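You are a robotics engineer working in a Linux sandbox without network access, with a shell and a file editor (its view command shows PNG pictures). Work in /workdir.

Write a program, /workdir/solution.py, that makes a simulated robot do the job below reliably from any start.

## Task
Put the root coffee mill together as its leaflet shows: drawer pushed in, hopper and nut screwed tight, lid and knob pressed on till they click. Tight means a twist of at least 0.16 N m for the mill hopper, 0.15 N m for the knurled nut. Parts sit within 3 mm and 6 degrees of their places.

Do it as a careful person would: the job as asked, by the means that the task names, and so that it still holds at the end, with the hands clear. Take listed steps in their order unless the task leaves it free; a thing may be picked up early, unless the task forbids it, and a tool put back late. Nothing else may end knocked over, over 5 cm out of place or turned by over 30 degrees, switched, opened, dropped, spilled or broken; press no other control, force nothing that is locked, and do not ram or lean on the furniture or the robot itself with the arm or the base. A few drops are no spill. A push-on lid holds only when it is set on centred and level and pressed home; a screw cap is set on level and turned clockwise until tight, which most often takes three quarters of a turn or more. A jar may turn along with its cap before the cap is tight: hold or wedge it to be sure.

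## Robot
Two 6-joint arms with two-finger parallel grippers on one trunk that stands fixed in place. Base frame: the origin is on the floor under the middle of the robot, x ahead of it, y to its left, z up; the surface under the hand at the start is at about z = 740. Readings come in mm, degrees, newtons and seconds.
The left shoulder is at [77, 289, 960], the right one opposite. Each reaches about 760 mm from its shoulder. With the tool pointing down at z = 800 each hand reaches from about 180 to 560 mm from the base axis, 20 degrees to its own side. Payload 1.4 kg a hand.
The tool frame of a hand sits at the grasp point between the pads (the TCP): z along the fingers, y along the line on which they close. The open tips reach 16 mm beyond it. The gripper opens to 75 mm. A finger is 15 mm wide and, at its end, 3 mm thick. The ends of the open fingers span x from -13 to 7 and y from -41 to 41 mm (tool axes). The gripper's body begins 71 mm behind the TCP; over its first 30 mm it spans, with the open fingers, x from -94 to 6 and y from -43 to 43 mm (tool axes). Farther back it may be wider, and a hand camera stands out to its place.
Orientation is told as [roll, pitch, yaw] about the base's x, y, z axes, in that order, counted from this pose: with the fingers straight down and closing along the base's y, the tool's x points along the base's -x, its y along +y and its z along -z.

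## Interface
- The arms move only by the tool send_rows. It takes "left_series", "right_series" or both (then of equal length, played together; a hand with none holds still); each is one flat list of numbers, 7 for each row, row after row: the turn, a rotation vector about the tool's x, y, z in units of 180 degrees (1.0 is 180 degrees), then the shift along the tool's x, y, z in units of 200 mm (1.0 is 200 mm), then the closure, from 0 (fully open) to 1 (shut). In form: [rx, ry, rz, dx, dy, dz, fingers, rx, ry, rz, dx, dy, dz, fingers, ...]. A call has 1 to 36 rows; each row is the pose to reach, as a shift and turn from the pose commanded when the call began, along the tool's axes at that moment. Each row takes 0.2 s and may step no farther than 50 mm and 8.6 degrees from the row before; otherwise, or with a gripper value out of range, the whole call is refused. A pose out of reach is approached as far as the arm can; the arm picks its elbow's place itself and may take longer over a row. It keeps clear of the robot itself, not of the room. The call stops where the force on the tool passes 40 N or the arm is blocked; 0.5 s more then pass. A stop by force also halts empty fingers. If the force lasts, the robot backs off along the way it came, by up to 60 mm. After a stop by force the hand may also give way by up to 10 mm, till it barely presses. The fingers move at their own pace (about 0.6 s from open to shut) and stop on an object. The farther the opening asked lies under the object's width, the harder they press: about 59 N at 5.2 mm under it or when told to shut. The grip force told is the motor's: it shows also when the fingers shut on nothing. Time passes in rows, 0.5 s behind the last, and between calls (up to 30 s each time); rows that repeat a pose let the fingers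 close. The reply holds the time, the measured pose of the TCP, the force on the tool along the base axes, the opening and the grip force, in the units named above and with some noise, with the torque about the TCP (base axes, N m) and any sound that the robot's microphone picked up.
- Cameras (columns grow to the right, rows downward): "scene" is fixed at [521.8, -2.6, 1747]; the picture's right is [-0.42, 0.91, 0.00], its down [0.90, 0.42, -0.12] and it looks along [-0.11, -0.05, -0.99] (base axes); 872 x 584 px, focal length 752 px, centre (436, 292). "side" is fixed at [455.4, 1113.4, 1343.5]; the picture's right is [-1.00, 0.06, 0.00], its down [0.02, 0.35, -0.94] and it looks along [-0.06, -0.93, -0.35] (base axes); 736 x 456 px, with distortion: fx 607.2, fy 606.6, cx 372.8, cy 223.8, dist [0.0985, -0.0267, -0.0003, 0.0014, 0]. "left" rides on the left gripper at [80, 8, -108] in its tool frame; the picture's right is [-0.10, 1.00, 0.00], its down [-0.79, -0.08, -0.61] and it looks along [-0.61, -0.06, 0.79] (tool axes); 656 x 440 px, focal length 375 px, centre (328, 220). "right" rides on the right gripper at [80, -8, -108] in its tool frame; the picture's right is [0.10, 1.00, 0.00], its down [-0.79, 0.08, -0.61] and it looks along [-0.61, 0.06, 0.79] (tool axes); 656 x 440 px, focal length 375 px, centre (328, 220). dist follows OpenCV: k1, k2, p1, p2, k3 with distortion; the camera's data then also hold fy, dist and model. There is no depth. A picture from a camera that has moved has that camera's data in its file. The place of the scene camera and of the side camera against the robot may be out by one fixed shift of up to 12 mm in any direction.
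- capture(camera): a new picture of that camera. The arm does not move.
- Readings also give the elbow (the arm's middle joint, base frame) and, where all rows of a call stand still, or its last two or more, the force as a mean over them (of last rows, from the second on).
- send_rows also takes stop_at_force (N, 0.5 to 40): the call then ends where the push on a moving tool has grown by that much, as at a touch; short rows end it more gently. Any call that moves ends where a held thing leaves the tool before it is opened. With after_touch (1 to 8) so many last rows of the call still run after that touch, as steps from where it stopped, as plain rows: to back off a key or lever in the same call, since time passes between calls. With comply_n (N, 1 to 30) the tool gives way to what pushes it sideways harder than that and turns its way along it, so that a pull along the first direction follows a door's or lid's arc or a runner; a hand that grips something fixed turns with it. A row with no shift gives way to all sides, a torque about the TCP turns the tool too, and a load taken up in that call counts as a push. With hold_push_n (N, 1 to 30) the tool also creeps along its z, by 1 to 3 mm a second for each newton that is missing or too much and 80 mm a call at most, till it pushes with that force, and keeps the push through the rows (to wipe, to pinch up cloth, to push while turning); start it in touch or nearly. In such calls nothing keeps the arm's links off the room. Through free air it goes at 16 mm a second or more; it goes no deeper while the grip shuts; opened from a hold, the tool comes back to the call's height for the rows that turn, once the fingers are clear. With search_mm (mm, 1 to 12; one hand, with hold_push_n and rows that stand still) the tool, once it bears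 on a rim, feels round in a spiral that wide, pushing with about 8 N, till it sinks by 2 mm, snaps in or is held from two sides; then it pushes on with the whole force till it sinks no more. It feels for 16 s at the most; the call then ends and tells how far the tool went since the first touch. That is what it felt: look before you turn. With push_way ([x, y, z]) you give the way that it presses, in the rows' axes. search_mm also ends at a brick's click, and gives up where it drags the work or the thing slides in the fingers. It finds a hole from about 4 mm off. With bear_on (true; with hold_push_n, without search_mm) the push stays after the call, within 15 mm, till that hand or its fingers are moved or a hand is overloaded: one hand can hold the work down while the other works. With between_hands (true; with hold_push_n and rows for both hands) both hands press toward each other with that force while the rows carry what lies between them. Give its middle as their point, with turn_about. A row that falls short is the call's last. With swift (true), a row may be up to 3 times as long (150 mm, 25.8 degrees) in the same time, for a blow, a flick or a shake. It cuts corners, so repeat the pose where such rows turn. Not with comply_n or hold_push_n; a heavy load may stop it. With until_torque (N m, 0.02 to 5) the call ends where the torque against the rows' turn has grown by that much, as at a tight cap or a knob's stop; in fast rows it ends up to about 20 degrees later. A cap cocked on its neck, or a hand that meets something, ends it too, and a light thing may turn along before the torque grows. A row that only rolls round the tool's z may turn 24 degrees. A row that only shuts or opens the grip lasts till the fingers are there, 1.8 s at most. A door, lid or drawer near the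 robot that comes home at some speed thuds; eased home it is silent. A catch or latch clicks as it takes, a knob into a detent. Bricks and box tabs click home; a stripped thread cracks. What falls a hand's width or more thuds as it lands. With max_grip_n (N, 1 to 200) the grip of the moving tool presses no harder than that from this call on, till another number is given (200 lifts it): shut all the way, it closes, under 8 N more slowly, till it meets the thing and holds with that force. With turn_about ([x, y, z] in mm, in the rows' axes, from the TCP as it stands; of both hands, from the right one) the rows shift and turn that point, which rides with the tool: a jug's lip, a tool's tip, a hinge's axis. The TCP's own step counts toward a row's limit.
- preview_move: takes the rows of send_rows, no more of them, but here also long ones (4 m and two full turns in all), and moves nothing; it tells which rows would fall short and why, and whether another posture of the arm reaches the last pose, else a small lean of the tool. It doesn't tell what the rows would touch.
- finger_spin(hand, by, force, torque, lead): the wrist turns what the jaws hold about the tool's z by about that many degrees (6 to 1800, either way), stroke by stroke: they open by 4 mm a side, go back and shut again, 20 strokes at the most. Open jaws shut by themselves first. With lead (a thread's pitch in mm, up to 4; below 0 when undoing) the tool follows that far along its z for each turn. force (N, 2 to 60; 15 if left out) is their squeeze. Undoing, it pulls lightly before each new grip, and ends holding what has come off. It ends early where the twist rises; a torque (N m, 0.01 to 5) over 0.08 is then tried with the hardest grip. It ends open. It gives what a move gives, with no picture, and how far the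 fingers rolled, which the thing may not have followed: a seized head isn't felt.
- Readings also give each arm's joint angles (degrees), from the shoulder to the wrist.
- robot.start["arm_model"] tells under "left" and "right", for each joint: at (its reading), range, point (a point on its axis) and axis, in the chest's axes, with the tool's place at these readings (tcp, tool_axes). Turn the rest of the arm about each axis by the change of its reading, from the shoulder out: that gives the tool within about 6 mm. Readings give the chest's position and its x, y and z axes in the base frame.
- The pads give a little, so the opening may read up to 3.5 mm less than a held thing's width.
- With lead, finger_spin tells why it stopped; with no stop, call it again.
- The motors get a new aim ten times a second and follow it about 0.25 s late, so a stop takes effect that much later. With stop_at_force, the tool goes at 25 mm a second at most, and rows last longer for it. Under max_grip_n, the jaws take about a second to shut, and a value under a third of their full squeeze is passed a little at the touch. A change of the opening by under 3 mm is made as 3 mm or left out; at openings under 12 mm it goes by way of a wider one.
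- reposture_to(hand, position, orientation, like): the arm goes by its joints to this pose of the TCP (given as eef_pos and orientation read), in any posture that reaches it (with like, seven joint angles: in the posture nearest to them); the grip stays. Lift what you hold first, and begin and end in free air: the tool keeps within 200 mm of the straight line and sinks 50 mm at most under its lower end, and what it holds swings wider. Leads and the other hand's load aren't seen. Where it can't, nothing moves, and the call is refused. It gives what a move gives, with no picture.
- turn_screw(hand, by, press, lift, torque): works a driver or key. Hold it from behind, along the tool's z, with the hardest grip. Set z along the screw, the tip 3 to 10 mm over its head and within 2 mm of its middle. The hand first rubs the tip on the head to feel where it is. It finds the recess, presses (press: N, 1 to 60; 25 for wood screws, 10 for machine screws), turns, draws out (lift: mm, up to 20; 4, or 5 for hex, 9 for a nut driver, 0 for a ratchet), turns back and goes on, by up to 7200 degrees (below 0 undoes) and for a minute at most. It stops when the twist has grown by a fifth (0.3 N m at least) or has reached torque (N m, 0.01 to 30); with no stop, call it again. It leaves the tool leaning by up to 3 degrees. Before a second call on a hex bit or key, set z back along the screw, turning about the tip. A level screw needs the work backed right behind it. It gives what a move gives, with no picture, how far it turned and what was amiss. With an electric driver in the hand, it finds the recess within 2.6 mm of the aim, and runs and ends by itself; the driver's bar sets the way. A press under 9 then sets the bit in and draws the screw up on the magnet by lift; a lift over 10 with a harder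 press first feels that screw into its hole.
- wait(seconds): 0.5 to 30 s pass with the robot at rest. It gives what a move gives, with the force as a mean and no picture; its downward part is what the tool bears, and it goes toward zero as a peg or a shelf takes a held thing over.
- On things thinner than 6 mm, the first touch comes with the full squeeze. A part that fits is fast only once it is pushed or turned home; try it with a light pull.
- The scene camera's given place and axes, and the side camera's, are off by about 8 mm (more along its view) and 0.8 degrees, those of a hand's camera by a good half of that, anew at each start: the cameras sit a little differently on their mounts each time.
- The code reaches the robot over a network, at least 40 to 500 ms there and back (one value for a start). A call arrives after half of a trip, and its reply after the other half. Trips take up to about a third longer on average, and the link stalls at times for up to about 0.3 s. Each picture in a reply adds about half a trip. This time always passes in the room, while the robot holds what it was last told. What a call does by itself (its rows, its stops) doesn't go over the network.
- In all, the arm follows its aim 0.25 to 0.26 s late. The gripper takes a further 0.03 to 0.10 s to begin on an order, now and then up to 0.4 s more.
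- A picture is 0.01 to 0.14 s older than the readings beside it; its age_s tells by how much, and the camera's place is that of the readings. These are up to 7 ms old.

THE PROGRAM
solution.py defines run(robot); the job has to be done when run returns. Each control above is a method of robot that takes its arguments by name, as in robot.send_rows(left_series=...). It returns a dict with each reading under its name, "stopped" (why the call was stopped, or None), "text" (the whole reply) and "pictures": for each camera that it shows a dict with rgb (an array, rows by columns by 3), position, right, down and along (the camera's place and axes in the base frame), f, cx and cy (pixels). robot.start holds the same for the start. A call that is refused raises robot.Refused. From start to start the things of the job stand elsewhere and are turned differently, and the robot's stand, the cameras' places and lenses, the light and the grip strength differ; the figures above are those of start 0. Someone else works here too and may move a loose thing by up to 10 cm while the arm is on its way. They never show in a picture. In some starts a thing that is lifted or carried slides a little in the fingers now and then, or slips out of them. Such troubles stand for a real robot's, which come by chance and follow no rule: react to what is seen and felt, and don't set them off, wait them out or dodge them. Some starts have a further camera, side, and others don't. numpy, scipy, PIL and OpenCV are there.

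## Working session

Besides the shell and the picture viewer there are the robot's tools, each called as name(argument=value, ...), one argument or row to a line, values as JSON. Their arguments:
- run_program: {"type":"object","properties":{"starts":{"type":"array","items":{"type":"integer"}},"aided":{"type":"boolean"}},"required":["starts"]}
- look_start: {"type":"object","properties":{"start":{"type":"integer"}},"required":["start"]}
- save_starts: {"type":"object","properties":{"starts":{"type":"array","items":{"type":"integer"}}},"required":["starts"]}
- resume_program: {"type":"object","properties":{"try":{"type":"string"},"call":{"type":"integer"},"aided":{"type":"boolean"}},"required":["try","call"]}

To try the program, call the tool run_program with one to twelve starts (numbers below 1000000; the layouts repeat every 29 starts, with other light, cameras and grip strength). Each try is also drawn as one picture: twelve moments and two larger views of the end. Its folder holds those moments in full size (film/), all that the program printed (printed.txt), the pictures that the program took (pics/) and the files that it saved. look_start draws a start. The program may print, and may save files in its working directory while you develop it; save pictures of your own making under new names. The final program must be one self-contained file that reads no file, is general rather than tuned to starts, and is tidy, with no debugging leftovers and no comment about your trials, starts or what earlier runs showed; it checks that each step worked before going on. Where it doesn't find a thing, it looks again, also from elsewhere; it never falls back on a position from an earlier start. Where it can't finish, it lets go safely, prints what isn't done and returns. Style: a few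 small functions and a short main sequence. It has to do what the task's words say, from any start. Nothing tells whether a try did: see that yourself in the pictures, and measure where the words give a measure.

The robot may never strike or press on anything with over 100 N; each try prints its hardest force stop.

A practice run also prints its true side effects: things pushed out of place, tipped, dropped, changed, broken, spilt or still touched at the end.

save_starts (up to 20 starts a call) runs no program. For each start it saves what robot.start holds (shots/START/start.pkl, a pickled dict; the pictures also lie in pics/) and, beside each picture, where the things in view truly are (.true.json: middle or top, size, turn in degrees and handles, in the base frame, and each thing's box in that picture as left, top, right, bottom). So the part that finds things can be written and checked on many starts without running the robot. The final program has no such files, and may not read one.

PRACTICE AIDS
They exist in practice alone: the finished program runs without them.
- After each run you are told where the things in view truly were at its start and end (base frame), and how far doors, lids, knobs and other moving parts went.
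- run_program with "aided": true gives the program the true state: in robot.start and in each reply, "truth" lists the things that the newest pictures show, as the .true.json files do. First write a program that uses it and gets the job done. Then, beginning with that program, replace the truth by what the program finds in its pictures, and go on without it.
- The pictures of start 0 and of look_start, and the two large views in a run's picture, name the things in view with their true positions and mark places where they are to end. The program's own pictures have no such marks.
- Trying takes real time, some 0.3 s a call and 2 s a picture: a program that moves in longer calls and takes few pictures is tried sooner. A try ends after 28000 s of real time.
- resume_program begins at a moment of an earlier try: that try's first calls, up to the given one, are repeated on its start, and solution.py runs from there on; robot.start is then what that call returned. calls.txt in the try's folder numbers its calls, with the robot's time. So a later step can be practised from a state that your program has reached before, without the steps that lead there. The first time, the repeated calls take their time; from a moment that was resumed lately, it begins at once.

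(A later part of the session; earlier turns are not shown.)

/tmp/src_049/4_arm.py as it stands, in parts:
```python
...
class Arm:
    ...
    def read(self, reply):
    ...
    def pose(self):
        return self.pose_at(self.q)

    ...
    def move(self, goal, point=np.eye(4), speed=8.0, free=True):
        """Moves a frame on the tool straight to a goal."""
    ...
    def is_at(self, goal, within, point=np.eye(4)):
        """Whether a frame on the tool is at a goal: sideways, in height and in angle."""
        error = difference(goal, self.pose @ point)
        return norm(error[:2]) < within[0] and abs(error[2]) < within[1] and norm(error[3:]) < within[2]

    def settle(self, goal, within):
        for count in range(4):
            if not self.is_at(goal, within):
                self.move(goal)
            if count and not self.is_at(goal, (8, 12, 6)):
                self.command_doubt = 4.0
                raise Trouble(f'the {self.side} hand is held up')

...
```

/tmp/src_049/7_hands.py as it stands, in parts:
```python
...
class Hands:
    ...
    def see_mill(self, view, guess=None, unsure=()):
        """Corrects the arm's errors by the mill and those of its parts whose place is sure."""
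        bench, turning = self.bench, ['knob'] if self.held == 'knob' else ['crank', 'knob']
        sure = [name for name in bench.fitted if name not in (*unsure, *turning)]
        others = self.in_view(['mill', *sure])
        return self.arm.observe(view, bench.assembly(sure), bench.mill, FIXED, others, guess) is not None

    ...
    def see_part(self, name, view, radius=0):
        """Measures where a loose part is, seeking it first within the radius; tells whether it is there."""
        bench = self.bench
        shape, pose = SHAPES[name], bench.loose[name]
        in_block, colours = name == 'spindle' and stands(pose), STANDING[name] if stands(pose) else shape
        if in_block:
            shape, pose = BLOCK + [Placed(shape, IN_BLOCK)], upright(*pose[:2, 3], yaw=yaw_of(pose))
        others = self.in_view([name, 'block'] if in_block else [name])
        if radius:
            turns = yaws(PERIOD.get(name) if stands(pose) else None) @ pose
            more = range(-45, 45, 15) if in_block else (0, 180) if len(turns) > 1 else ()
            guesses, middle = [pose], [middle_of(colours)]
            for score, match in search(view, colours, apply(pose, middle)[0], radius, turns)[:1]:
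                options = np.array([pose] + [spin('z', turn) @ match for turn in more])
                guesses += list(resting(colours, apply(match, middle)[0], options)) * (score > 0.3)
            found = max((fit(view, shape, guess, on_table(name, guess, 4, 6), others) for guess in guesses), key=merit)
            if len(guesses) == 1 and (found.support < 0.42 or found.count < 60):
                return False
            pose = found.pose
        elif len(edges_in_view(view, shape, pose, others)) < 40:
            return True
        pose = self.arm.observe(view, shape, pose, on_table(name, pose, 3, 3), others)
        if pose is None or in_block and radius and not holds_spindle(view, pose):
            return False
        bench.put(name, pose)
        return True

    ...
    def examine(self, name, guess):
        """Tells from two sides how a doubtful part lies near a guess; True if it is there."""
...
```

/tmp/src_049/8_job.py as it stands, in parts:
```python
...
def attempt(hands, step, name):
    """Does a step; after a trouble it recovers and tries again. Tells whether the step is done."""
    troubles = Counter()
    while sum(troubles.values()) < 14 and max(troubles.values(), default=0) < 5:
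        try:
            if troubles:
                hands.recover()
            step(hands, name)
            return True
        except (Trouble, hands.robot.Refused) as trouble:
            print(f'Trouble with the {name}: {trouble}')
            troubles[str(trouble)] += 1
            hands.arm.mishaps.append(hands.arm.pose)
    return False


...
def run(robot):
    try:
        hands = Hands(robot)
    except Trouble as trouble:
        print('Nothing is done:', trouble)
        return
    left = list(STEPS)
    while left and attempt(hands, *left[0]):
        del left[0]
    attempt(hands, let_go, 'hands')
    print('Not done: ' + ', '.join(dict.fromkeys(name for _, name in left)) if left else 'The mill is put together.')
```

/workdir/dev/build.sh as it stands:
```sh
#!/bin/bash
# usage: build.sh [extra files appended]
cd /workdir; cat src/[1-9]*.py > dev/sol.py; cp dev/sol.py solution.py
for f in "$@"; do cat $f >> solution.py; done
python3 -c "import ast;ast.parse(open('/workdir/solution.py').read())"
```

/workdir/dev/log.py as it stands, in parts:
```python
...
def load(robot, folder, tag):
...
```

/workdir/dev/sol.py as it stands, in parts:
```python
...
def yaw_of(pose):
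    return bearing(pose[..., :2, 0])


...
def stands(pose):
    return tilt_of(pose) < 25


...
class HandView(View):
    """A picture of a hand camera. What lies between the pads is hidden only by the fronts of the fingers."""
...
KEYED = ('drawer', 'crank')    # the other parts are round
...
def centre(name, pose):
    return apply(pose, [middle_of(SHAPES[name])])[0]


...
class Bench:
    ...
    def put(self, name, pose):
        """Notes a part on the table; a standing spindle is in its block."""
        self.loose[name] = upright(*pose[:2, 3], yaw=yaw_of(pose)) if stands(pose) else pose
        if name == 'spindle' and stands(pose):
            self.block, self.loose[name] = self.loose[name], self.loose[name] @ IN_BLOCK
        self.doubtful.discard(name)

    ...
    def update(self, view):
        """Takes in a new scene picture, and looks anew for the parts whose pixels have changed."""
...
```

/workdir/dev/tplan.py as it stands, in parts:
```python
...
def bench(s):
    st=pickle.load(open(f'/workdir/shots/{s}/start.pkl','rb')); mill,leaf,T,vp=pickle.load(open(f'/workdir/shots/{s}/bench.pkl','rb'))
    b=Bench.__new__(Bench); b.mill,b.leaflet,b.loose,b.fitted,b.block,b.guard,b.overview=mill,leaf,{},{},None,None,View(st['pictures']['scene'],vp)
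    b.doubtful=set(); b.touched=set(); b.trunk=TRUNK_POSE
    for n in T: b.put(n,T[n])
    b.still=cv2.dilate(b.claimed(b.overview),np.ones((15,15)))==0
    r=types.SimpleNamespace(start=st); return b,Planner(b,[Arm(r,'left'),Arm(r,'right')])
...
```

```bash
cd /workdir && cat dev/ov.py; ls runs/049_start124 runs/049_start124/pics | head -80; sed -n 55,90p runs/049_start124/calls.txt | cut -c1-160
```

```text
"""ov.py RUN n1 n2 .. | all | name : overlays of the fits; -z zoom crops"""
import sys,pickle,glob,cv2,numpy as np; sys.path.insert(0,'/workdir/dev'); import rd
def fits(p):
    f=open(p+'/fits.pkl','rb'); F=[]
    while True:
        try: F.append(pickle.load(f))
        except EOFError: return F
if __name__=='__main__':
    a=sys.argv[1:]; opt={x[1]:x[2:] for x in a if x[0]=='-'}; a=[x for x in a if x[0]!='-']
    p=sorted(glob.glob(f'/workdir/runs/{a[0]}*'))[0]; L=rd.load(p,False); F=fits(p); ims=[]
    ns=[]
    for x in a[1:]:
        if x.isdigit(): ns.append(int(x))
        elif ':' in x: lo,hi=map(int,x.split(':')); ns+=[n for n in range(lo,min(hi+1,len(L))) if L[n][2]['pictures']]
        else: ns+=sorted({f['n'] for f in F if x in('all',f['name'])})
    z=float(opt.get('z') or 1)
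    for n in ns:
        im=cv2.imdecode(np.frombuffer(list(L[n][2]['pictures'].values())[0]['rgb'],np.uint8),1); h,w=im.shape[:2]
        cx,cy=map(int,opt['c'].split(',')) if 'c' in opt else (w/2,h/2)
        W,H=(int(opt['w']),int(opt['w'])) if 'w' in opt else (656,440)
        M=np.array([[z,0,W/2-z*cx],[0,z,H/2-z*cy]]); im=cv2.warpAffine(im,M,(W,H),flags=cv2.INTER_CUBIC); k=0
        for f in F:
            if f['n']==n and f['count'] and 'n' not in opt:
                for px,col in list(zip(f['px'],((255,128,0),(0,255,0) if f['name']=='mill' else (255,0,255))))[0 if 'g' in opt else 1:]:
                    for u in px*z+M[:,2]:
                        if 0<=u[0]<W-1 and 0<=u[1]<H-1: im[int(round(u[1])),int(round(u[0]))]=col
                k+=1; cv2.putText(im,f"{f['name']} {f['support']:.2f}",(3,14+14*k),0,0.45,(0,255,255),1)
        cv2.putText(im,str(n),(3,14),0,0.5,(255,255,255),1); ims.append(im)
    rd.sheet(ims,int(opt.get('k') or min(len(ims),3)),scale=float(opt.get('s') or 1),bgr=True)
runs/049_start124:
calls.txt
ck_0.pkl
ck_1.pkl
ck_10.pkl
ck_2.pkl
ck_3.pkl
ck_4.pkl
ck_5.pkl
ck_6.pkl
ck_7.pkl
ck_8.pkl
ck_9.pkl
dbg.txt
film
film.png
fits.pkl
log.pkl
pics
printed.txt
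solution.py

runs/049_start124/pics:
000_left.json
000_left.png
000_right.json
000_right.png
000_scene.json
000_scene.png
000_side.json
000_side.png
001_left.json
001_left.png
004_right.json
004_right.png
007_scene.json
007_scene.png
011_left.json
011_left.png
014_left.json
014_left.png
021_right.json
021_right.png
024_right.json
024_right.png
031_left.json
031_left.png
036_left.json
036_left.png
038_left.json
038_left.png
055_scene.json
055_scene.png
056_scene.json
056_scene.png
061_left.json
061_left.png
064_left.json
064_left.png
067_left.json
067_left.png
070_left.json
070_left.png
073_left.json
073_left.png
085_left.json
085_left.png
089_scene.json
089_scene.png
094_left.json
094_left.png
097_left.json
097_left.png
099_left.json
099_left.png
1000_left.json
1000_left.png
1003_scene.json
1003_scene.png
1007_right.json
55 204.7 s send_rows
56 208.8 s send_rows
57 213.8 s send_rows
58 217.8 s send_rows
59 219.1 s send_rows
60 220.2 s send_rows
61 224.3 s send_rows
62 230.8 s send_rows
63 231.0 s capture
64 241.0 s send_rows
65 243.0 s send_rows
66 243.2 s capture
67 246.9 s send_rows
68 255.3 s send_rows
69 257.5 s send_rows
70 257.7 s capture
71 272.8 s send_rows
72 273.0 s capture
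73 281.2 s send_rows
74 281.4 s capture
75 291.3 s send_rows
76 293.2 s send_rows
77 293.4 s capture
78 295.3 s send_rows
79 303.7 s send_rows
80 305.8 s send_rows
81 306.0 s capture
82 320.3 s send_rows
83 320.5 s capture
84 328.7 s send_rows
85 329.0 s capture
86 338.9 s send_rows
87 340.8 s send_rows
88 341.1 s capture
89 342.9 s send_rows
90 351.3 s send_rows
```

```bash
cd /workdir && grep -n "^\[6[2-9]\]\|^\[7[0-4]\]" runs/049_start124/dbg.txt | cut -c1-170 | awk '!/fit drawer s=0.[012]/' | head -70; rm -f /tmp/a.png; OMP_NUM_THREADS=1 python3 dev/ov.py 049_start124 63 70 72 74 -n -k2
```

```text
123:[62]   follow l 35 miss [1.  1.5 1.7] 
124:[63]   fit mill s=0.54 n=886 d=[-1.7  2.3 -0.8  0.1  0.2 -0. ]
125:[63]   fit drawer s=0.43 n=494 d=[ 0.  -0.4  0.3  0.   0.   0.6]
126:[63]   fit drawer s=0.36 n=486 d=[-12.3  11.4   0.3   0.   -0.    0.6]
127:[63]   fit drawer s=0.62 n=530 d=[0.1 0.1 0.4 0.1 0.1 0.7]
128:[63]   fit drawer s=0.36 n=486 d=[-12.3  11.4   0.3   0.   -0.    0.6]
129:[63]   fit drawer s=0.68 n=487 d=[-0.2  0.2  0.3  0.2  0.  -0. ]
130:[63]    INSPECT drawer False
131:[63] t=231 survey
132:[65]   follow l 98 miss [ 0.5 -0.4  1.1] 
133:[66]    DOUBTFUL {'drawer'}
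134:[69]   follow l 99 miss [ 0.7 -3.2  5.5] 
135:[70]   fit mill s=0.45 n=431 d=[ 0.9 -1.6 -1.1 -0.2  0.1  0.1]
136:[70]   fit drawer s=0.42 n=380 d=[ 1.2 -1.4 -2.5 -0.7  0.1 -2.7]
140:[70]   fit drawer s=0.41 n=559 d=[-3.4  4.   1.9  1.7  2.3 -3. ]
145:[70]   fit drawer s=0.40 n=343 d=[  0.8   0.2   0.9 -14.7 -13.1   7.4]
150:[70]   fit drawer s=0.42 n=380 d=[ 1.3  1.2 -2.5 -0.7  0.2 17.3]
157:[70]   fit drawer s=0.41 n=559 d=[-4.2  7.2  1.7  2.   1.9 17. ]
160:[71]   follow l 58 miss [-1.1 -0.7 -4.8] 
161:[72]   fit mill s=0.55 n=502 d=[ 0.1  1.7 -0.6  0.3 -0.   0.1]
162:[72]   fit drawer s=0.40 n=589 d=[-1.4  2.7 -1.9  1.7  0.3  1.7]
163:[72]   fit drawer s=0.40 n=588 d=[-1.5  2.8 -1.8  1.7  0.4  1.7]
164:[72]   fit drawer s=0.42 n=364 d=[ 2.9 -1.6 -2.7  1.2  0.5  0.1]
165:[72]   fit drawer s=0.42 n=364 d=[ 3.  -1.6 -2.7  1.2  0.5  0.1]
166:[72]   fit drawer s=0.34 n=181 d=[ 0.7  0.3  3.9  9.3 -8.  -0.2]
167:[72]   fit drawer s=0.37 n=207 d=[-3.1 -5.9  2.   8.5 -6.   0.3]
171:[72]   fit drawer s=0.45 n=364 d=[ 0.4  0.7 -1.5 -1.1 -1.9 -5.6]
172:[72]    EXAM drawer True [517.7 102.6 757.8] -> [502.8 113.6 757.8] tilt 0
173:[72] CARRY drawer left pitch 30 30 cost 1.6 tip 10 SEAT
174:[73]   follow l 28 miss [ 0.2  2.2 -1.2] 
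175:[74]   fit mill s=0.52 n=573 d=[-1.6 -1.6  1.  -0.3 -0.  -0.3]
176:[74]   fit drawer s=0.43 n=519 d=[ 0.9  0.8  0.3  0.  -0.  -1.2]
177:[74]   fit drawer s=0.35 n=559 d=[-13.   11.4   0.3   0.   -0.   -1.3]
178:[74]   fit drawer s=0.61 n=567 d=[-0.6 -0.1  0.4  0.1  0.  -1.1]
179:[74]   fit drawer s=0.35 n=559 d=[-13.   11.4   0.3   0.   -0.   -1.3]
180:[74]   fit drawer s=0.64 n=572 d=[-0.3  0.2  0.4  0.2  0.1  0. ]
181:[74]    INSPECT drawer False
182:[74] t=281 survey
```

View /tmp/a.png

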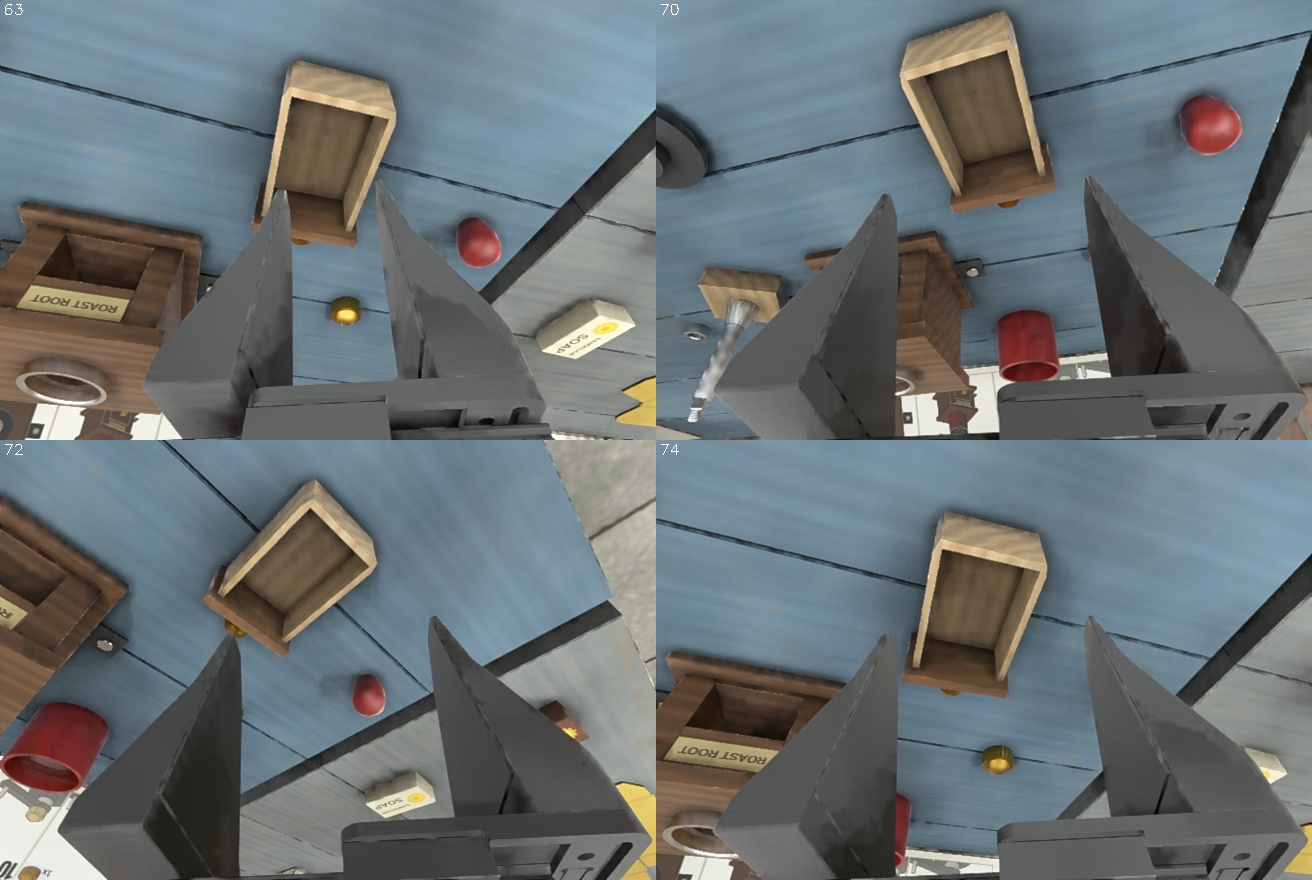

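```bash
cd /workdir && awk -F'[][]' '$2>=547 && $2<=561' runs/049_start142/dbg.txt | cut -c1-170; echo; awk -F'[][]' '$2>=513 && $2<=526' runs/049_start126/dbg.txt | cut -c1-170; cat dev/tr.py | head -30
```

```text
[547]   fit mill s=0.51 n=1760 d=[ 1.2  0.4 -1.8  0.6  0.4 -0.4]
[547]   fit other s=0.49 n=250 d=[-0.5 -0.1 -0.1  0.   0.4  0.3]
[547]   fit other s=0.49 n=248 d=[-0.4 -0.1 -0.1 -0.   0.3 -1.6]
[547]   fit other s=0.48 n=249 d=[-0.5 -0.2 -0.1  0.   0.3  2.2]
[547]    CRANK -60.6
[547] CARRY knob left pitch 38 38 cost 3.0 tip 11 SEAT
[549]   follow l 95 miss [1.  0.1 7.6] 
[550]   fit mill s=0.47 n=287 d=[-1.   0.7 -1.1 -0.1  0.4  0.1]
[550]   fit knob s=0.50 n=59 d=[ 0.9  3.5 -0.   0.  -0.   0. ]
[550]   fit knob s=0.50 n=59 d=[ 0.8  0.6 -0.   0.  -0.   0. ]
[550]   fit knob s=0.52 n=59 d=[ 0.3 -0.1 -0.3 -0.   0.  -0. ]
[550] t=1784 descend
[552]   follow l 20 miss [-0.4 -0.6 -4.1] 
[553]   fit mill s=0.00 n=0 d=[0. 0. 0. 0. 0. 0.]
[553]   fit knob s=0.53 n=58 d=[ 3.9 -0.7 -0.9  0.  -0.   0. ]
[554]   follow l 2 miss [-3.8  0.7 -7. ] 
[555]   fit mill s=0.00 n=0 d=[0. 0. 0. 0. 0. 0.]
[555]   fit knob s=0.51 n=67 d=[-0.3 -0.3  1.7 -0.  -0.2  0. ]
[556]   follow l 0 miss [-1.5  0.  -4.6] 
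[557]   follow l 0 miss [-2.   0.4 -3.2] 
[558]   follow l 0 miss [-0.2  0.1 -2.8] 
[559]   follow l 0 miss [1.1 1.1 3.8] 
[559] t=1811 take
[560] TROUBLE the fingers missed the knob
[560] t=1813 recover

[513]   fit mill s=0.49 n=1794 d=[ 0.9  0.6 -1.8  0.2 -0.6 -0. ]
[513]   fit other s=0.49 n=240 d=[ 0.5 -0.7 -0.   0.2 -0.5 -0.2]
[513]   fit other s=0.48 n=241 d=[ 0.4 -0.6 -0.   0.2 -0.5 -2.1]
[513]   fit other s=0.47 n=243 d=[ 0.4 -0.7 -0.   0.2 -0.5  1.7]
[513]    CRANK -44.2
[513] CARRY knob left pitch 15 15 cost 0.8 tip 11 SEAT
[515]   follow l 75 miss [-1.3  2.8  1.5] 
[516]   fit mill s=0.54 n=925 d=[ 2.4 -1.   0.9 -0.1 -0.3 -0.2]
[516]   fit knob s=0.79 n=48 d=[-0.3 -0.5  0.   0.   0.  -0. ]
[516]   fit knob s=0.79 n=48 d=[-0.5 -1.   0.   0.   0.  -0. ]
[516]   fit knob s=0.79 n=48 d=[-0.  -0.   0.1  0.  -0.  -0. ]
[516] t=1544 descend
[518]   follow l 32 miss [-0.1 -1.  -1.9] 
[519]   fit mill s=0.53 n=260 d=[-1.1  0.7  0.2 -0.   0.2  0.3]
[520]   follow l 9 miss [ 1.1 -1.1  1. ] 
[521]   fit mill s=0.70 n=168 d=[-0.7 -0.1 -0.7  0.1  0.1 -0.1]
[522]   follow l 3 miss [-1.7  0.7 -2.4] 
[523]   fit mill s=0.57 n=178 d=[0.1 0.5 0.2 0.1 0.  0.1]
[524]   follow l 0 miss [0.8 0.2 1.1] 
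[524] t=1564 take
[525] TROUBLE the fingers missed the knob
[525] t=1565 recover
"""tr.py RUN TAG side a:b ... : arm states in the mill's frame with the room around the hand"""
import sys; sys.path.insert(0,'/workdir/dev'); import ck,rd,cv2,numpy as np
np.set_printoptions(precision=0,suppress=True,linewidth=220)
rn,tag,side=sys.argv[1:4]; G,h=ck.get(rn,tag); globals().update(G); b=h.bench; a=h.arms[side=='right']; L=rd.load('/workdir/runs/'+rn,False)
print('mill',b.mill[:3,3],yaw_of(b.mill).round(),'errors',a.errors.round(1))
for x in sys.argv[4:]:
  for n in range(int(x.split(':')[0]),int(x.split(':')[-1])+1):
    o=L[n][2]
    if L[n][0]=='capture': continue
    a.read(o); T=a.pose; r={k:int(v[0]) for k,v in h.planner.room(a,T[None],hand_points(a.gap,a.mount)).items() if v[0]<10}
    print(n,'q',a.q,'tcp',T[:3,3],'inmill',(inv(b.mill)@T)[:3,3],'pitch',round(np.degrees(np.arctan2(-T[2,0],-T[2,2]))),'F',np.array(o[side+'_contact_force']),'gap',round(a.gap),r,(o['stopped'] or '')[:20],o.get('heard') or '','leant'*('leant' in o['text']))
```

```bash
cd /workdir && rm -f /tmp/a.png /tmp/b.png; OMP_NUM_THREADS=1 python3 dev/ov.py 049_start142 550 553 555 -k3 -z2 -w420 -c328,190 && cp /tmp/a.png /tmp/b.png; OMP_NUM_THREADS=1 python3 dev/ov.py 049_start126 516 519 521 523 -k2; python3 - <<'E'
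import sys; sys.path.insert(0,'/workdir/dev'); import rd
for r,a,b in (('049_start142',552,562),('049_start126',518,527)):
    L=rd.load('/workdir/runs/'+r,False)
    for n in range(a,b):
        o=L[n][2]; print(r,n,L[n][0],o['left_eef_pos'],o['left_finger_gap'],o['left_contact_force'],o.get('heard'))
E
```

```text
049_start142 552 send_rows [634.1, 63.1, 791.4] 36.9 [-6.3, 3.2, -0.8] NoneTraceback (most recent call last):
  File "<stdin>", line 5, in <module>
KeyError: 'left_eef_pos'
```

View /tmp/b.png

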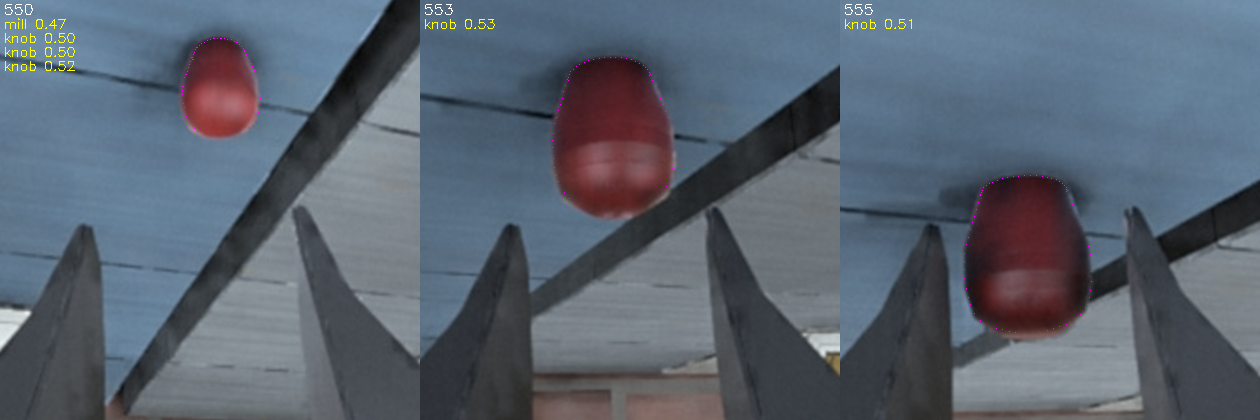

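View /tmp/a.png

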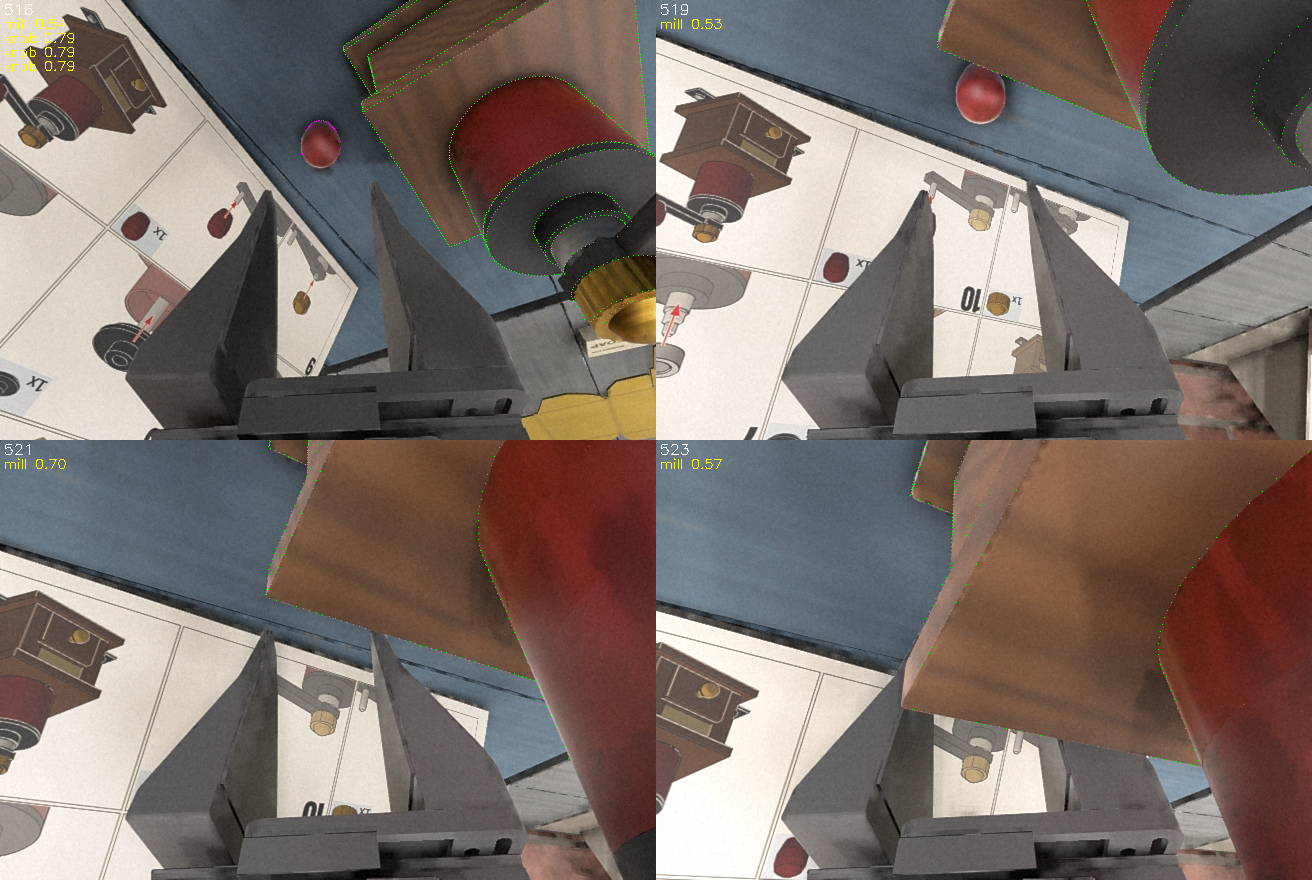

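```bash
cd /workdir && python3 - <<'E'
import sys; sys.path.insert(0,'/workdir/dev'); import rd
for r,a,b in (('049_start142',552,562),('049_start126',518,527)):
    L=rd.load('/workdir/runs/'+r,False)
    for n in range(a,b):
        o=L[n][2]
        if L[n][0]!='capture': print(r,n,L[n][0],o['left_eef_pos'],o['left_finger_gap'],o['left_contact_force'],o.get('heard'))
E
```

```text
049_start142 552 send_rows [634.1, 63.1, 791.4] 36.9 [-6.3, 3.2, -0.8] None
049_start142 554 send_rows [634.2, 65.3, 767.3] 36.9 [7.3, -3.5, -1.6] None
049_start142 556 send_rows [636.0, 63.4, 767.2] 36.9 [5.8, -3.4, -1.5] None
049_start142 557 send_rows [635.7, 63.9, 768.7] 36.9 [7.2, -3.5, -1.2] None
049_start142 558 send_rows [637.2, 63.0, 769.1] 36.9 [8.8, -4.4, -2.3] None
049_start142 559 send_rows [638.8, 63.4, 775.8] 36.9 [-6.9, 2.8, -0.3] None
049_start142 560 send_rows [643.2, 60.5, 782.7] 0.0 [1.6, -0.2, -0.5] None
049_start142 561 send_rows [643.2, 60.5, 782.7] 14.0 [5.5, -2.7, 0.7] None
049_start126 518 send_rows [524.2, 302.0, 837.4] 38.5 [1.8, 0.1, 0.7] None
049_start126 520 send_rows [524.7, 303.1, 789.9] 38.5 [0.9, -0.4, -1.4] None
049_start126 522 send_rows [521.1, 304.6, 765.6] 38.5 [-2.0, 0.0, -0.7] None
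049_start126 524 send_rows [523.7, 304.6, 765.1] 38.5 [2.2, -0.9, -1.1] None
049_start126 525 send_rows [523.9, 305.0, 765.1] 0.0 [-1.6, -0.1, -0.4] None
049_start126 526 send_rows [523.9, 304.9, 765.1] 14.0 [-1.3, 0.1, -0.5] None
```

```bash
cd /workdir && cat /tmp/e.py; cat dev/ck.py; cat dev/res.sh; cat dev/sum.sh; cat dev/show.sh
```

```text
import re
def sub(path, a, b, n=1):
    s=open(path).read(); assert s.count(a)>=1, (path,a); assert n==0 or s.count(a)==n, (path,a,s.count(a)); open(path,'w').write(s.replace(a,b))
"""ck.get(folder, tag) -> G, hands from a checkpoint with the current sol.py"""
import os,types,sys,glob
def get(folder,tag):
    os.makedirs('/tmp/fake',exist_ok=True); os.chdir('/tmp/fake')
    G={'__name__':'fake'}; exec(compile(open('/workdir/dev/sol.py').read(),'/workdir/dev/sol.py','exec'),G)
    H=dict(G); src=open('/workdir/dev/log.py').read(); H.update(_pk=__import__('pickle'),_H=[]); exec(src[src.index('def load('):],H)
    return G,H['load'](types.SimpleNamespace(start={}),folder,tag)
#!/bin/bash
# res.sh FOLDER TAG LAST : build a program that resumes from a checkpoint
cat > /tmp/res.py <<F

def run(robot):
    robot = _Log(robot); h = load(robot, '$1', '$2'); _CAP[0] = 9000
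    for step in STEPS[$2:$3 + 1]:
        if not attempt(h, *step): break
    attempt(h, let_go, 'hands'); dbg('END')
F
cd /workdir; dev/build.sh dev/log.py /tmp/res.py
python3 -c "import pickle;print('call',pickle.load(open('/workdir/runs/$1/ck_$2.pkl','rb'))['n'])"
#!/bin/bash
grep "STEP\|DROP\|EXAM\|TRUE\|CARRY\|FAIL\|FETCHED\|END\|INSPECT\|TROUBLE" /workdir/runs/$1/dbg.txt | sed -n "/STEP.* $2/,/STEP/p" | grep -v "FAIL\|TROUBLE dropped" | grep -v "${4:-XXX}" | python3 -c "
import sys,re
last=None
for l in sys.stdin:
    l=re.sub(r' +',' ',l.strip()).replace('[ ','[').split('; the comm')[0]
    if ' TRUE ' in l:
        m=re.search(r\"centre': \[(.*?)\].*?yaw': (.*?),.*?tilt': (\d+)\",l); v=m and ' '.join(m.groups()).replace('.0','').replace(',','')
        print(' T',v,end='') if v!=last else 0; last=v; continue
    l=re.sub(r'(\d)\.\d*',r'\1',l).replace('array','').replace(\"'aside',\",'')
    if 'False' in l and 'EXAM' in l: l=l.split(' ->')[0]
    print('\n'+l,end='')
print()" | head -${3:-60}
#!/bin/bash
# show.sh RUN 'from regex' [lines] ['drop regex']
sed -n "/$2/,\$p" /workdir/runs/$1/dbg.txt | grep -v "${4:- fit \| follow }" | sed 's/ gap [0-9.]* lag.*//; s/  */ /g; s/\[ /[/g; s/; the commanded pose.*//' | cut -c1-130 | head -${3:-60}
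```

```bash
cd /workdir && python3 - <<'E'
import sys; sys.path.insert(0,'/tmp'); from e import sub
sub('src/7_hands.py', """            return False
        bench.put(name, pose)
        return True

    def sweep""", """            return False
        bench.put(name, pose)
        if name in KEYED and stands(pose):
            self.see_part(name, view, 40)    # tells its two ends apart
        return True

    def sweep""")
sub('src/4_arm.py', """        for count in range(4):
            if not self.is_at(goal, within):
                self.move(goal)
""", """        for count, slack in enumerate((1, 1, 1, 1, 1.6, 1.6, 1.6)):
            if not self.is_at(goal, slack * np.array(within)):
                self.move(goal)
""")
E
dev/build.sh dev/log.py; cat > /tmp/t.py <<'E'
import sys; sys.path.insert(0,'/workdir/dev'); import ck,rd,cv2,numpy as np
np.set_printoptions(precision=1,suppress=True,linewidth=220)
G,h=ck.get('049_start124','0'); globals().update(G); b=h.bench; a=h.arm=h.arms[0]; L=rd.load('/workdir/runs/049_start124',False)
b.loose.pop('crank'); b.touched.add('drawer'); orig=b.loose['drawer']
h.use=lambda arm: None; a.set_gap=lambda g: None
for pair in ((44,46),(70,72),(81,83),(103,105),(169,171)):
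    todo=list(pair)
    def look_at(target,distance,without=(),side=0):
        n=todo.pop(0); a.read(L[n-1][2]); p=dict(L[n][2]['pictures']['left']); p['rgb']=cv2.imdecode(np.frombuffer(p['rgb'],np.uint8),1)[...,::-1]
        v=HandView(p,a.mount,a.gap); v.pose=a.pose@a.mount; h.see_mill(v,unsure=without); return v
    h.look_at=look_at; b.doubtful.add('drawer')
    print(pair,h.examine('drawer',orig),centre('drawer',b.loose['drawer']),yaw_of(b.loose['drawer']).round(),'start',centre('drawer',orig),yaw_of(orig).round())
E
OMP_NUM_THREADS=1 python3 /tmp/t.py
```

```text
(44, 46) True [517.9 100.9 757.8] -43.0 start [517.6 101.  757.8] -42.0
(70, 72) True [516.9 101.3 757.8] -43.0 start [517.6 101.  757.8] -42.0
(81, 83) True [517.9 101.3 757.8] -43.0 start [517.6 101.  757.8] -42.0
(103, 105) True [518.3 100.8 757.8] -43.0 start [517.6 101.  757.8] -42.0
(169, 171) True [517.9 101.2 757.8] -43.0 start [517.6 101.  757.8] -42.0
```

```bash
cd /workdir && python3 - <<'E'
import sys; sys.path.insert(0,'/tmp'); from e import sub
sub('src/8_job.py', """    \"\"\"Does a step; after a trouble it recovers and tries again. Tells whether the step is done.\"\"\"
""", """    \"\"\"Does a step; after a trouble, or a fit or plan with no result, it recovers and tries again. True if done.\"\"\"
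""")
sub('src/8_job.py', "        except (Trouble, hands.robot.Refused) as trouble:", "        except (Trouble, hands.robot.Refused, ValueError, LookupError) as trouble:")
sub('src/8_job.py', "    except Trouble as trouble:\n        print('Nothing", "    except (Trouble, robot.Refused) as trouble:\n        print('Nothing")
E
dev/build.sh dev/log.py; cp -r src /tmp/src_050; cd dev && OMP_NUM_THREADS=1 timeout 400 python3 fake.py 1003 2>&1 | tail -5
```

```text
Traceback (most recent call last):
  File "/workdir/dev/fake.py", line 5, in <module>
    st=pickle.load(open(f'/workdir/shots/{s}/start.pkl','rb')); mill,leaf,T,vp=pickle.load(open(f'/workdir/shots/{s}/bench.pkl','rb')); H=[]; rnd=np.random.default_rng(s+len(str(SLIP)))
                                                                                           ~~~~^^^^^^^^^^^^^^^^^^^^^^^^^^^^^^^^^^^^^^
FileNotFoundError: [Errno 2] No such file or directory: '/workdir/shots/1003/bench.pkl'
```

```bash
cd /workdir && ls shots/*/bench.pkl | head -3; s=$(ls shots/*/bench.pkl | head -1 | cut -d/ -f2); cd dev && OMP_NUM_THREADS=1 timeout 500 python3 fake.py $s 2>&1 | tail -5
```

```text
shots/0/bench.pkl
shots/1/bench.pkl
shots/10/bench.pkl
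Trouble with the drawer: 'crank'
Trouble with the drawer: 'crank'
Trouble with the drawer: 'crank'
Trouble with the drawer: 'crank'
Not done: drawer, spindle, burr, hopper, lid, spacer, crank, nut, knob
```

```bash
cd /workdir && cat dev/fake.py; sed -i 's/Refused, ValueError, LookupError)/Refused, ValueError)/' dev/sol.py; cd dev;  OMP_NUM_THREADS=1 timeout 500 python3 fake.py 0 2>&1 | tail -22
```

```text
"""fake.py start [part:roll:dip ...]: the program against a kinematic stand-in with stubbed vision; catches crashes"""
import sys,os,pickle,types; sys.path.insert(0,'/workdir/dev'); os.makedirs('/tmp/fake',exist_ok=True); os.chdir('/tmp/fake')
G={'__name__':'fake'}; exec(compile(open('/workdir/dev/sol.py').read(),'/workdir/dev/sol.py','exec'),G); globals().update({k:v for k,v in G.items() if k[:2]!='__'})
s=int(sys.argv[1]); SLIP={a.split(':')[0]:list(map(float,a.split(':')[1:])) for a in sys.argv[2:]}
st=pickle.load(open(f'/workdir/shots/{s}/start.pkl','rb')); mill,leaf,T,vp=pickle.load(open(f'/workdir/shots/{s}/bench.pkl','rb')); H=[]; rnd=np.random.default_rng(s+len(str(SLIP)))
callers=lambda:[f.f_code.co_name for f in iter((lambda F=[sys._getframe()]:(F.append(F[-1].f_back),F[-1])[1]),None)]
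class R:
    class Refused(Exception): pass
    def __init__(s): s.start=st; s.state=dict(st); s.state.pop('arm_model'); s.pose={d:forward(d,Arm(s,d).q) for d in SHOULDER}; s.t=0
    def capture(s,camera): return dict(s.state,pictures={camera:st['pictures'][camera]},heard=None,stopped=None)
    def send_rows(s,**k):
        d='left' if 'left_series' in k else 'right'; rows=np.reshape(k[d+'_series'],(-1,7)); r=rows[-1]; C=callers(); h=H[0] if H else None; s.t+=0.2*len(rows)+0.8
        s.pose[d]=s.pose[d]@from_vector(np.r_[r[3:6]*200,r[:3]*180]); q=inverse(d,s.pose[d]); g=1 if d=='right' else -1
        o=s.state; o[d+'_joint angles']=np.insert((q-(0,0,0,0,90*g,0))*(g,1,1,1,-g,g),2,0); o[d+'_eef_pos']=s.pose[d][:3,3]; o.update(stopped=None,text='',heard=None,t=s.t,pictures={}); o[d+'_ft_torque']=[0,0,0.5*('pull_tight' in C)]
        if 'grip' in C:
            f=sys._getframe()
            while f.f_code.co_name!='grip': f=f.f_back
            o[d+'_finger_gap']=f.f_locals['hold'].width-1
        elif 'set_gap' in C: o[d+'_finger_gap']=75*(1-r[6])
        if 'press' in C: o['heard']='snap'
        if 'twist' in C and 'tighten' in C: o['stopped']='torque'
        if h and h.held in SLIP and 'carry_to' in C:
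            n=h.held; roll,dip=SLIP.pop(n); o.update(stopped='left the tool'); o[d+'_finger_gap']=0
            TRUE[n]=resting(SHAPES[n],h.origin[:2,3]+(60*(n=='spindle'),0)+rnd.normal(0,12,2),spin('z',rnd.uniform(0,360))@spin('x',roll)@spin('y',dip))
        return dict(o)
TRUE={}
G['fit']=lambda view,shape,guess,doubt,others=():Fit(guess,np.eye(6)*100,0.6,200)
G['confirmed']=lambda view,shape,pose,others:-abs(wrap(yaw_of(pose)-yaw_of(H[0].bench.fitted['crank'])))-tilt_of(pose)
G['teeth']=lambda *a:0; Bench.has_changed=lambda *a:True
G['likeness']=lambda view,shape,pose,slack,level=True:(0.5,pose)
G['search']=lambda view,shape,near,radius,turns,claimed=0:[(0.6,p) for n,p in TRUE.items() if SHAPES[n] is shape] or [(0.6,resting(shape,near,turns[0]) if shape is not MILL_FROM_ABOVE else mill)]
G['find_leaflet']=lambda *a:leaf
def survey(b,names):
    for n in names: b.put(n,b.loose.get(n,T[n]))
Bench.survey=survey
def see_crank(h):
    h.withdraw(); b=h.bench
    if 'knob' in b.fitted: b.fitted['knob']=b.home('knob')
    return wrap(yaw_of(b.fitted['crank'])-yaw_of(b.mill@HOMES['crank']))
Hands.see_crank=see_crank
def after(owner,name,fn):
    old=owner[name] if isinstance(owner,dict) else getattr(owner,name)
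    def new(*a,**k): r=old(*a,**k); fn(r,*a,**k); return r
    new.__name__=name; owner.__setitem__(name,new) if isinstance(owner,dict) else setattr(owner,name,new)
after(Hands,'__init__',lambda r,h,robot:H.append(h))
after(Hands,'overview',lambda v,h:setattr(v,'pose',vp))
def ex(r,h,n,g):
    if not r: return
    p=TRUE.pop(n,g); t=tilt_of(p)
    if 0<t<50 and n!='spindle': p=upright(*centre(n,p)[:2],yaw=yaw_of(p))
    elif n in KEYED: p=resting(SHAPES[n],centre(n,p),max(stances(n),key=lambda o:np.trace((inv(o)@p)[:3,:3])))
    elif t>1: p=resting(SHAPES[n],centre(n,p),spin('z',bearing(p[:3,2]))@spin('y',180 if t>150 else 95 if n=='spindle' else 90))
    h.bench.put(n,p)
after(Hands,'examine',ex)
def lv(r,h,n):
    b=h.bench
    if n!='drawer': b.fitted[n]=upright(*b.home(n)[:3,3],yaw_of(b.fitted[n]))
after(G,'leave',lv)
def tw(r,h,a):
    if 'turn_crank' in callers(): h.bench.fitted['crank']=h.bench.about_axis(a)@h.bench.fitted['crank']
after(G,'twist',tw)
exec(open('/workdir/dev/log.py').read(),G); G['run'](R())
                   ~~~~~~~^^^^^^^^^^^^^^^^^
  File "<string>", line 53, in traced
  File "/workdir/dev/sol.py", line 2343, in attempt
    step(hands, name)
    ~~~~^^^^^^^^^^^^^
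  File "/workdir/dev/sol.py", line 2214, in slide_in
    check(hands, name)
    ~~~~~^^^^^^^^^^^^^
  File "<string>", line 53, in traced
  File "/workdir/dev/sol.py", line 2072, in check
    if hands.see_fitted(name, None if side is None else hands.look_at(target, 160, [name], side)):
       ~~~~~~~~~~~~~~~~^^^^^^^^^^^^^^^^^^^^^^^^^^^^^^^^^^^^^^^^^^^^^^^^^^^^^^^^^^^^^^^^^^^^^^^^^^
  File "<string>", line 53, in traced
  File "/workdir/dev/sol.py", line 1687, in see_fitted
    pose = max(options, key=lambda option: confirmed(view, shape, option, others))
  File "/workdir/dev/sol.py", line 1687, in <lambda>
    pose = max(options, key=lambda option: confirmed(view, shape, option, others))
                                           ~~~~~~~~~^^^^^^^^^^^^^^^^^^^^^^^^^^^^^
  File "/workdir/dev/fake.py", line 28, in <lambda>
    G['confirmed']=lambda view,shape,pose,others:-abs(wrap(yaw_of(pose)-yaw_of(H[0].bench.fitted['crank'])))-tilt_of(pose)
                                                                               ~~~~~~~~~~~~~~~~~^^^^^^^^^
KeyError: 'crank'
```

```bash
cd /workdir && sed -i "s/^G\['confirmed'\]=.*/G['confirmed']=lambda view,shape,pose,others:-norm(difference(pose,H[0].bench.fitted['drawer' if shape is SHAPES['drawer'] else 'crank']))/" dev/fake.py && dev/build.sh dev/log.py && cd dev && OMP_NUM_THREADS=1 timeout 500 python3 fake.py 0 2>&1 | tail -5
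```

```text
The mill is put together.
```

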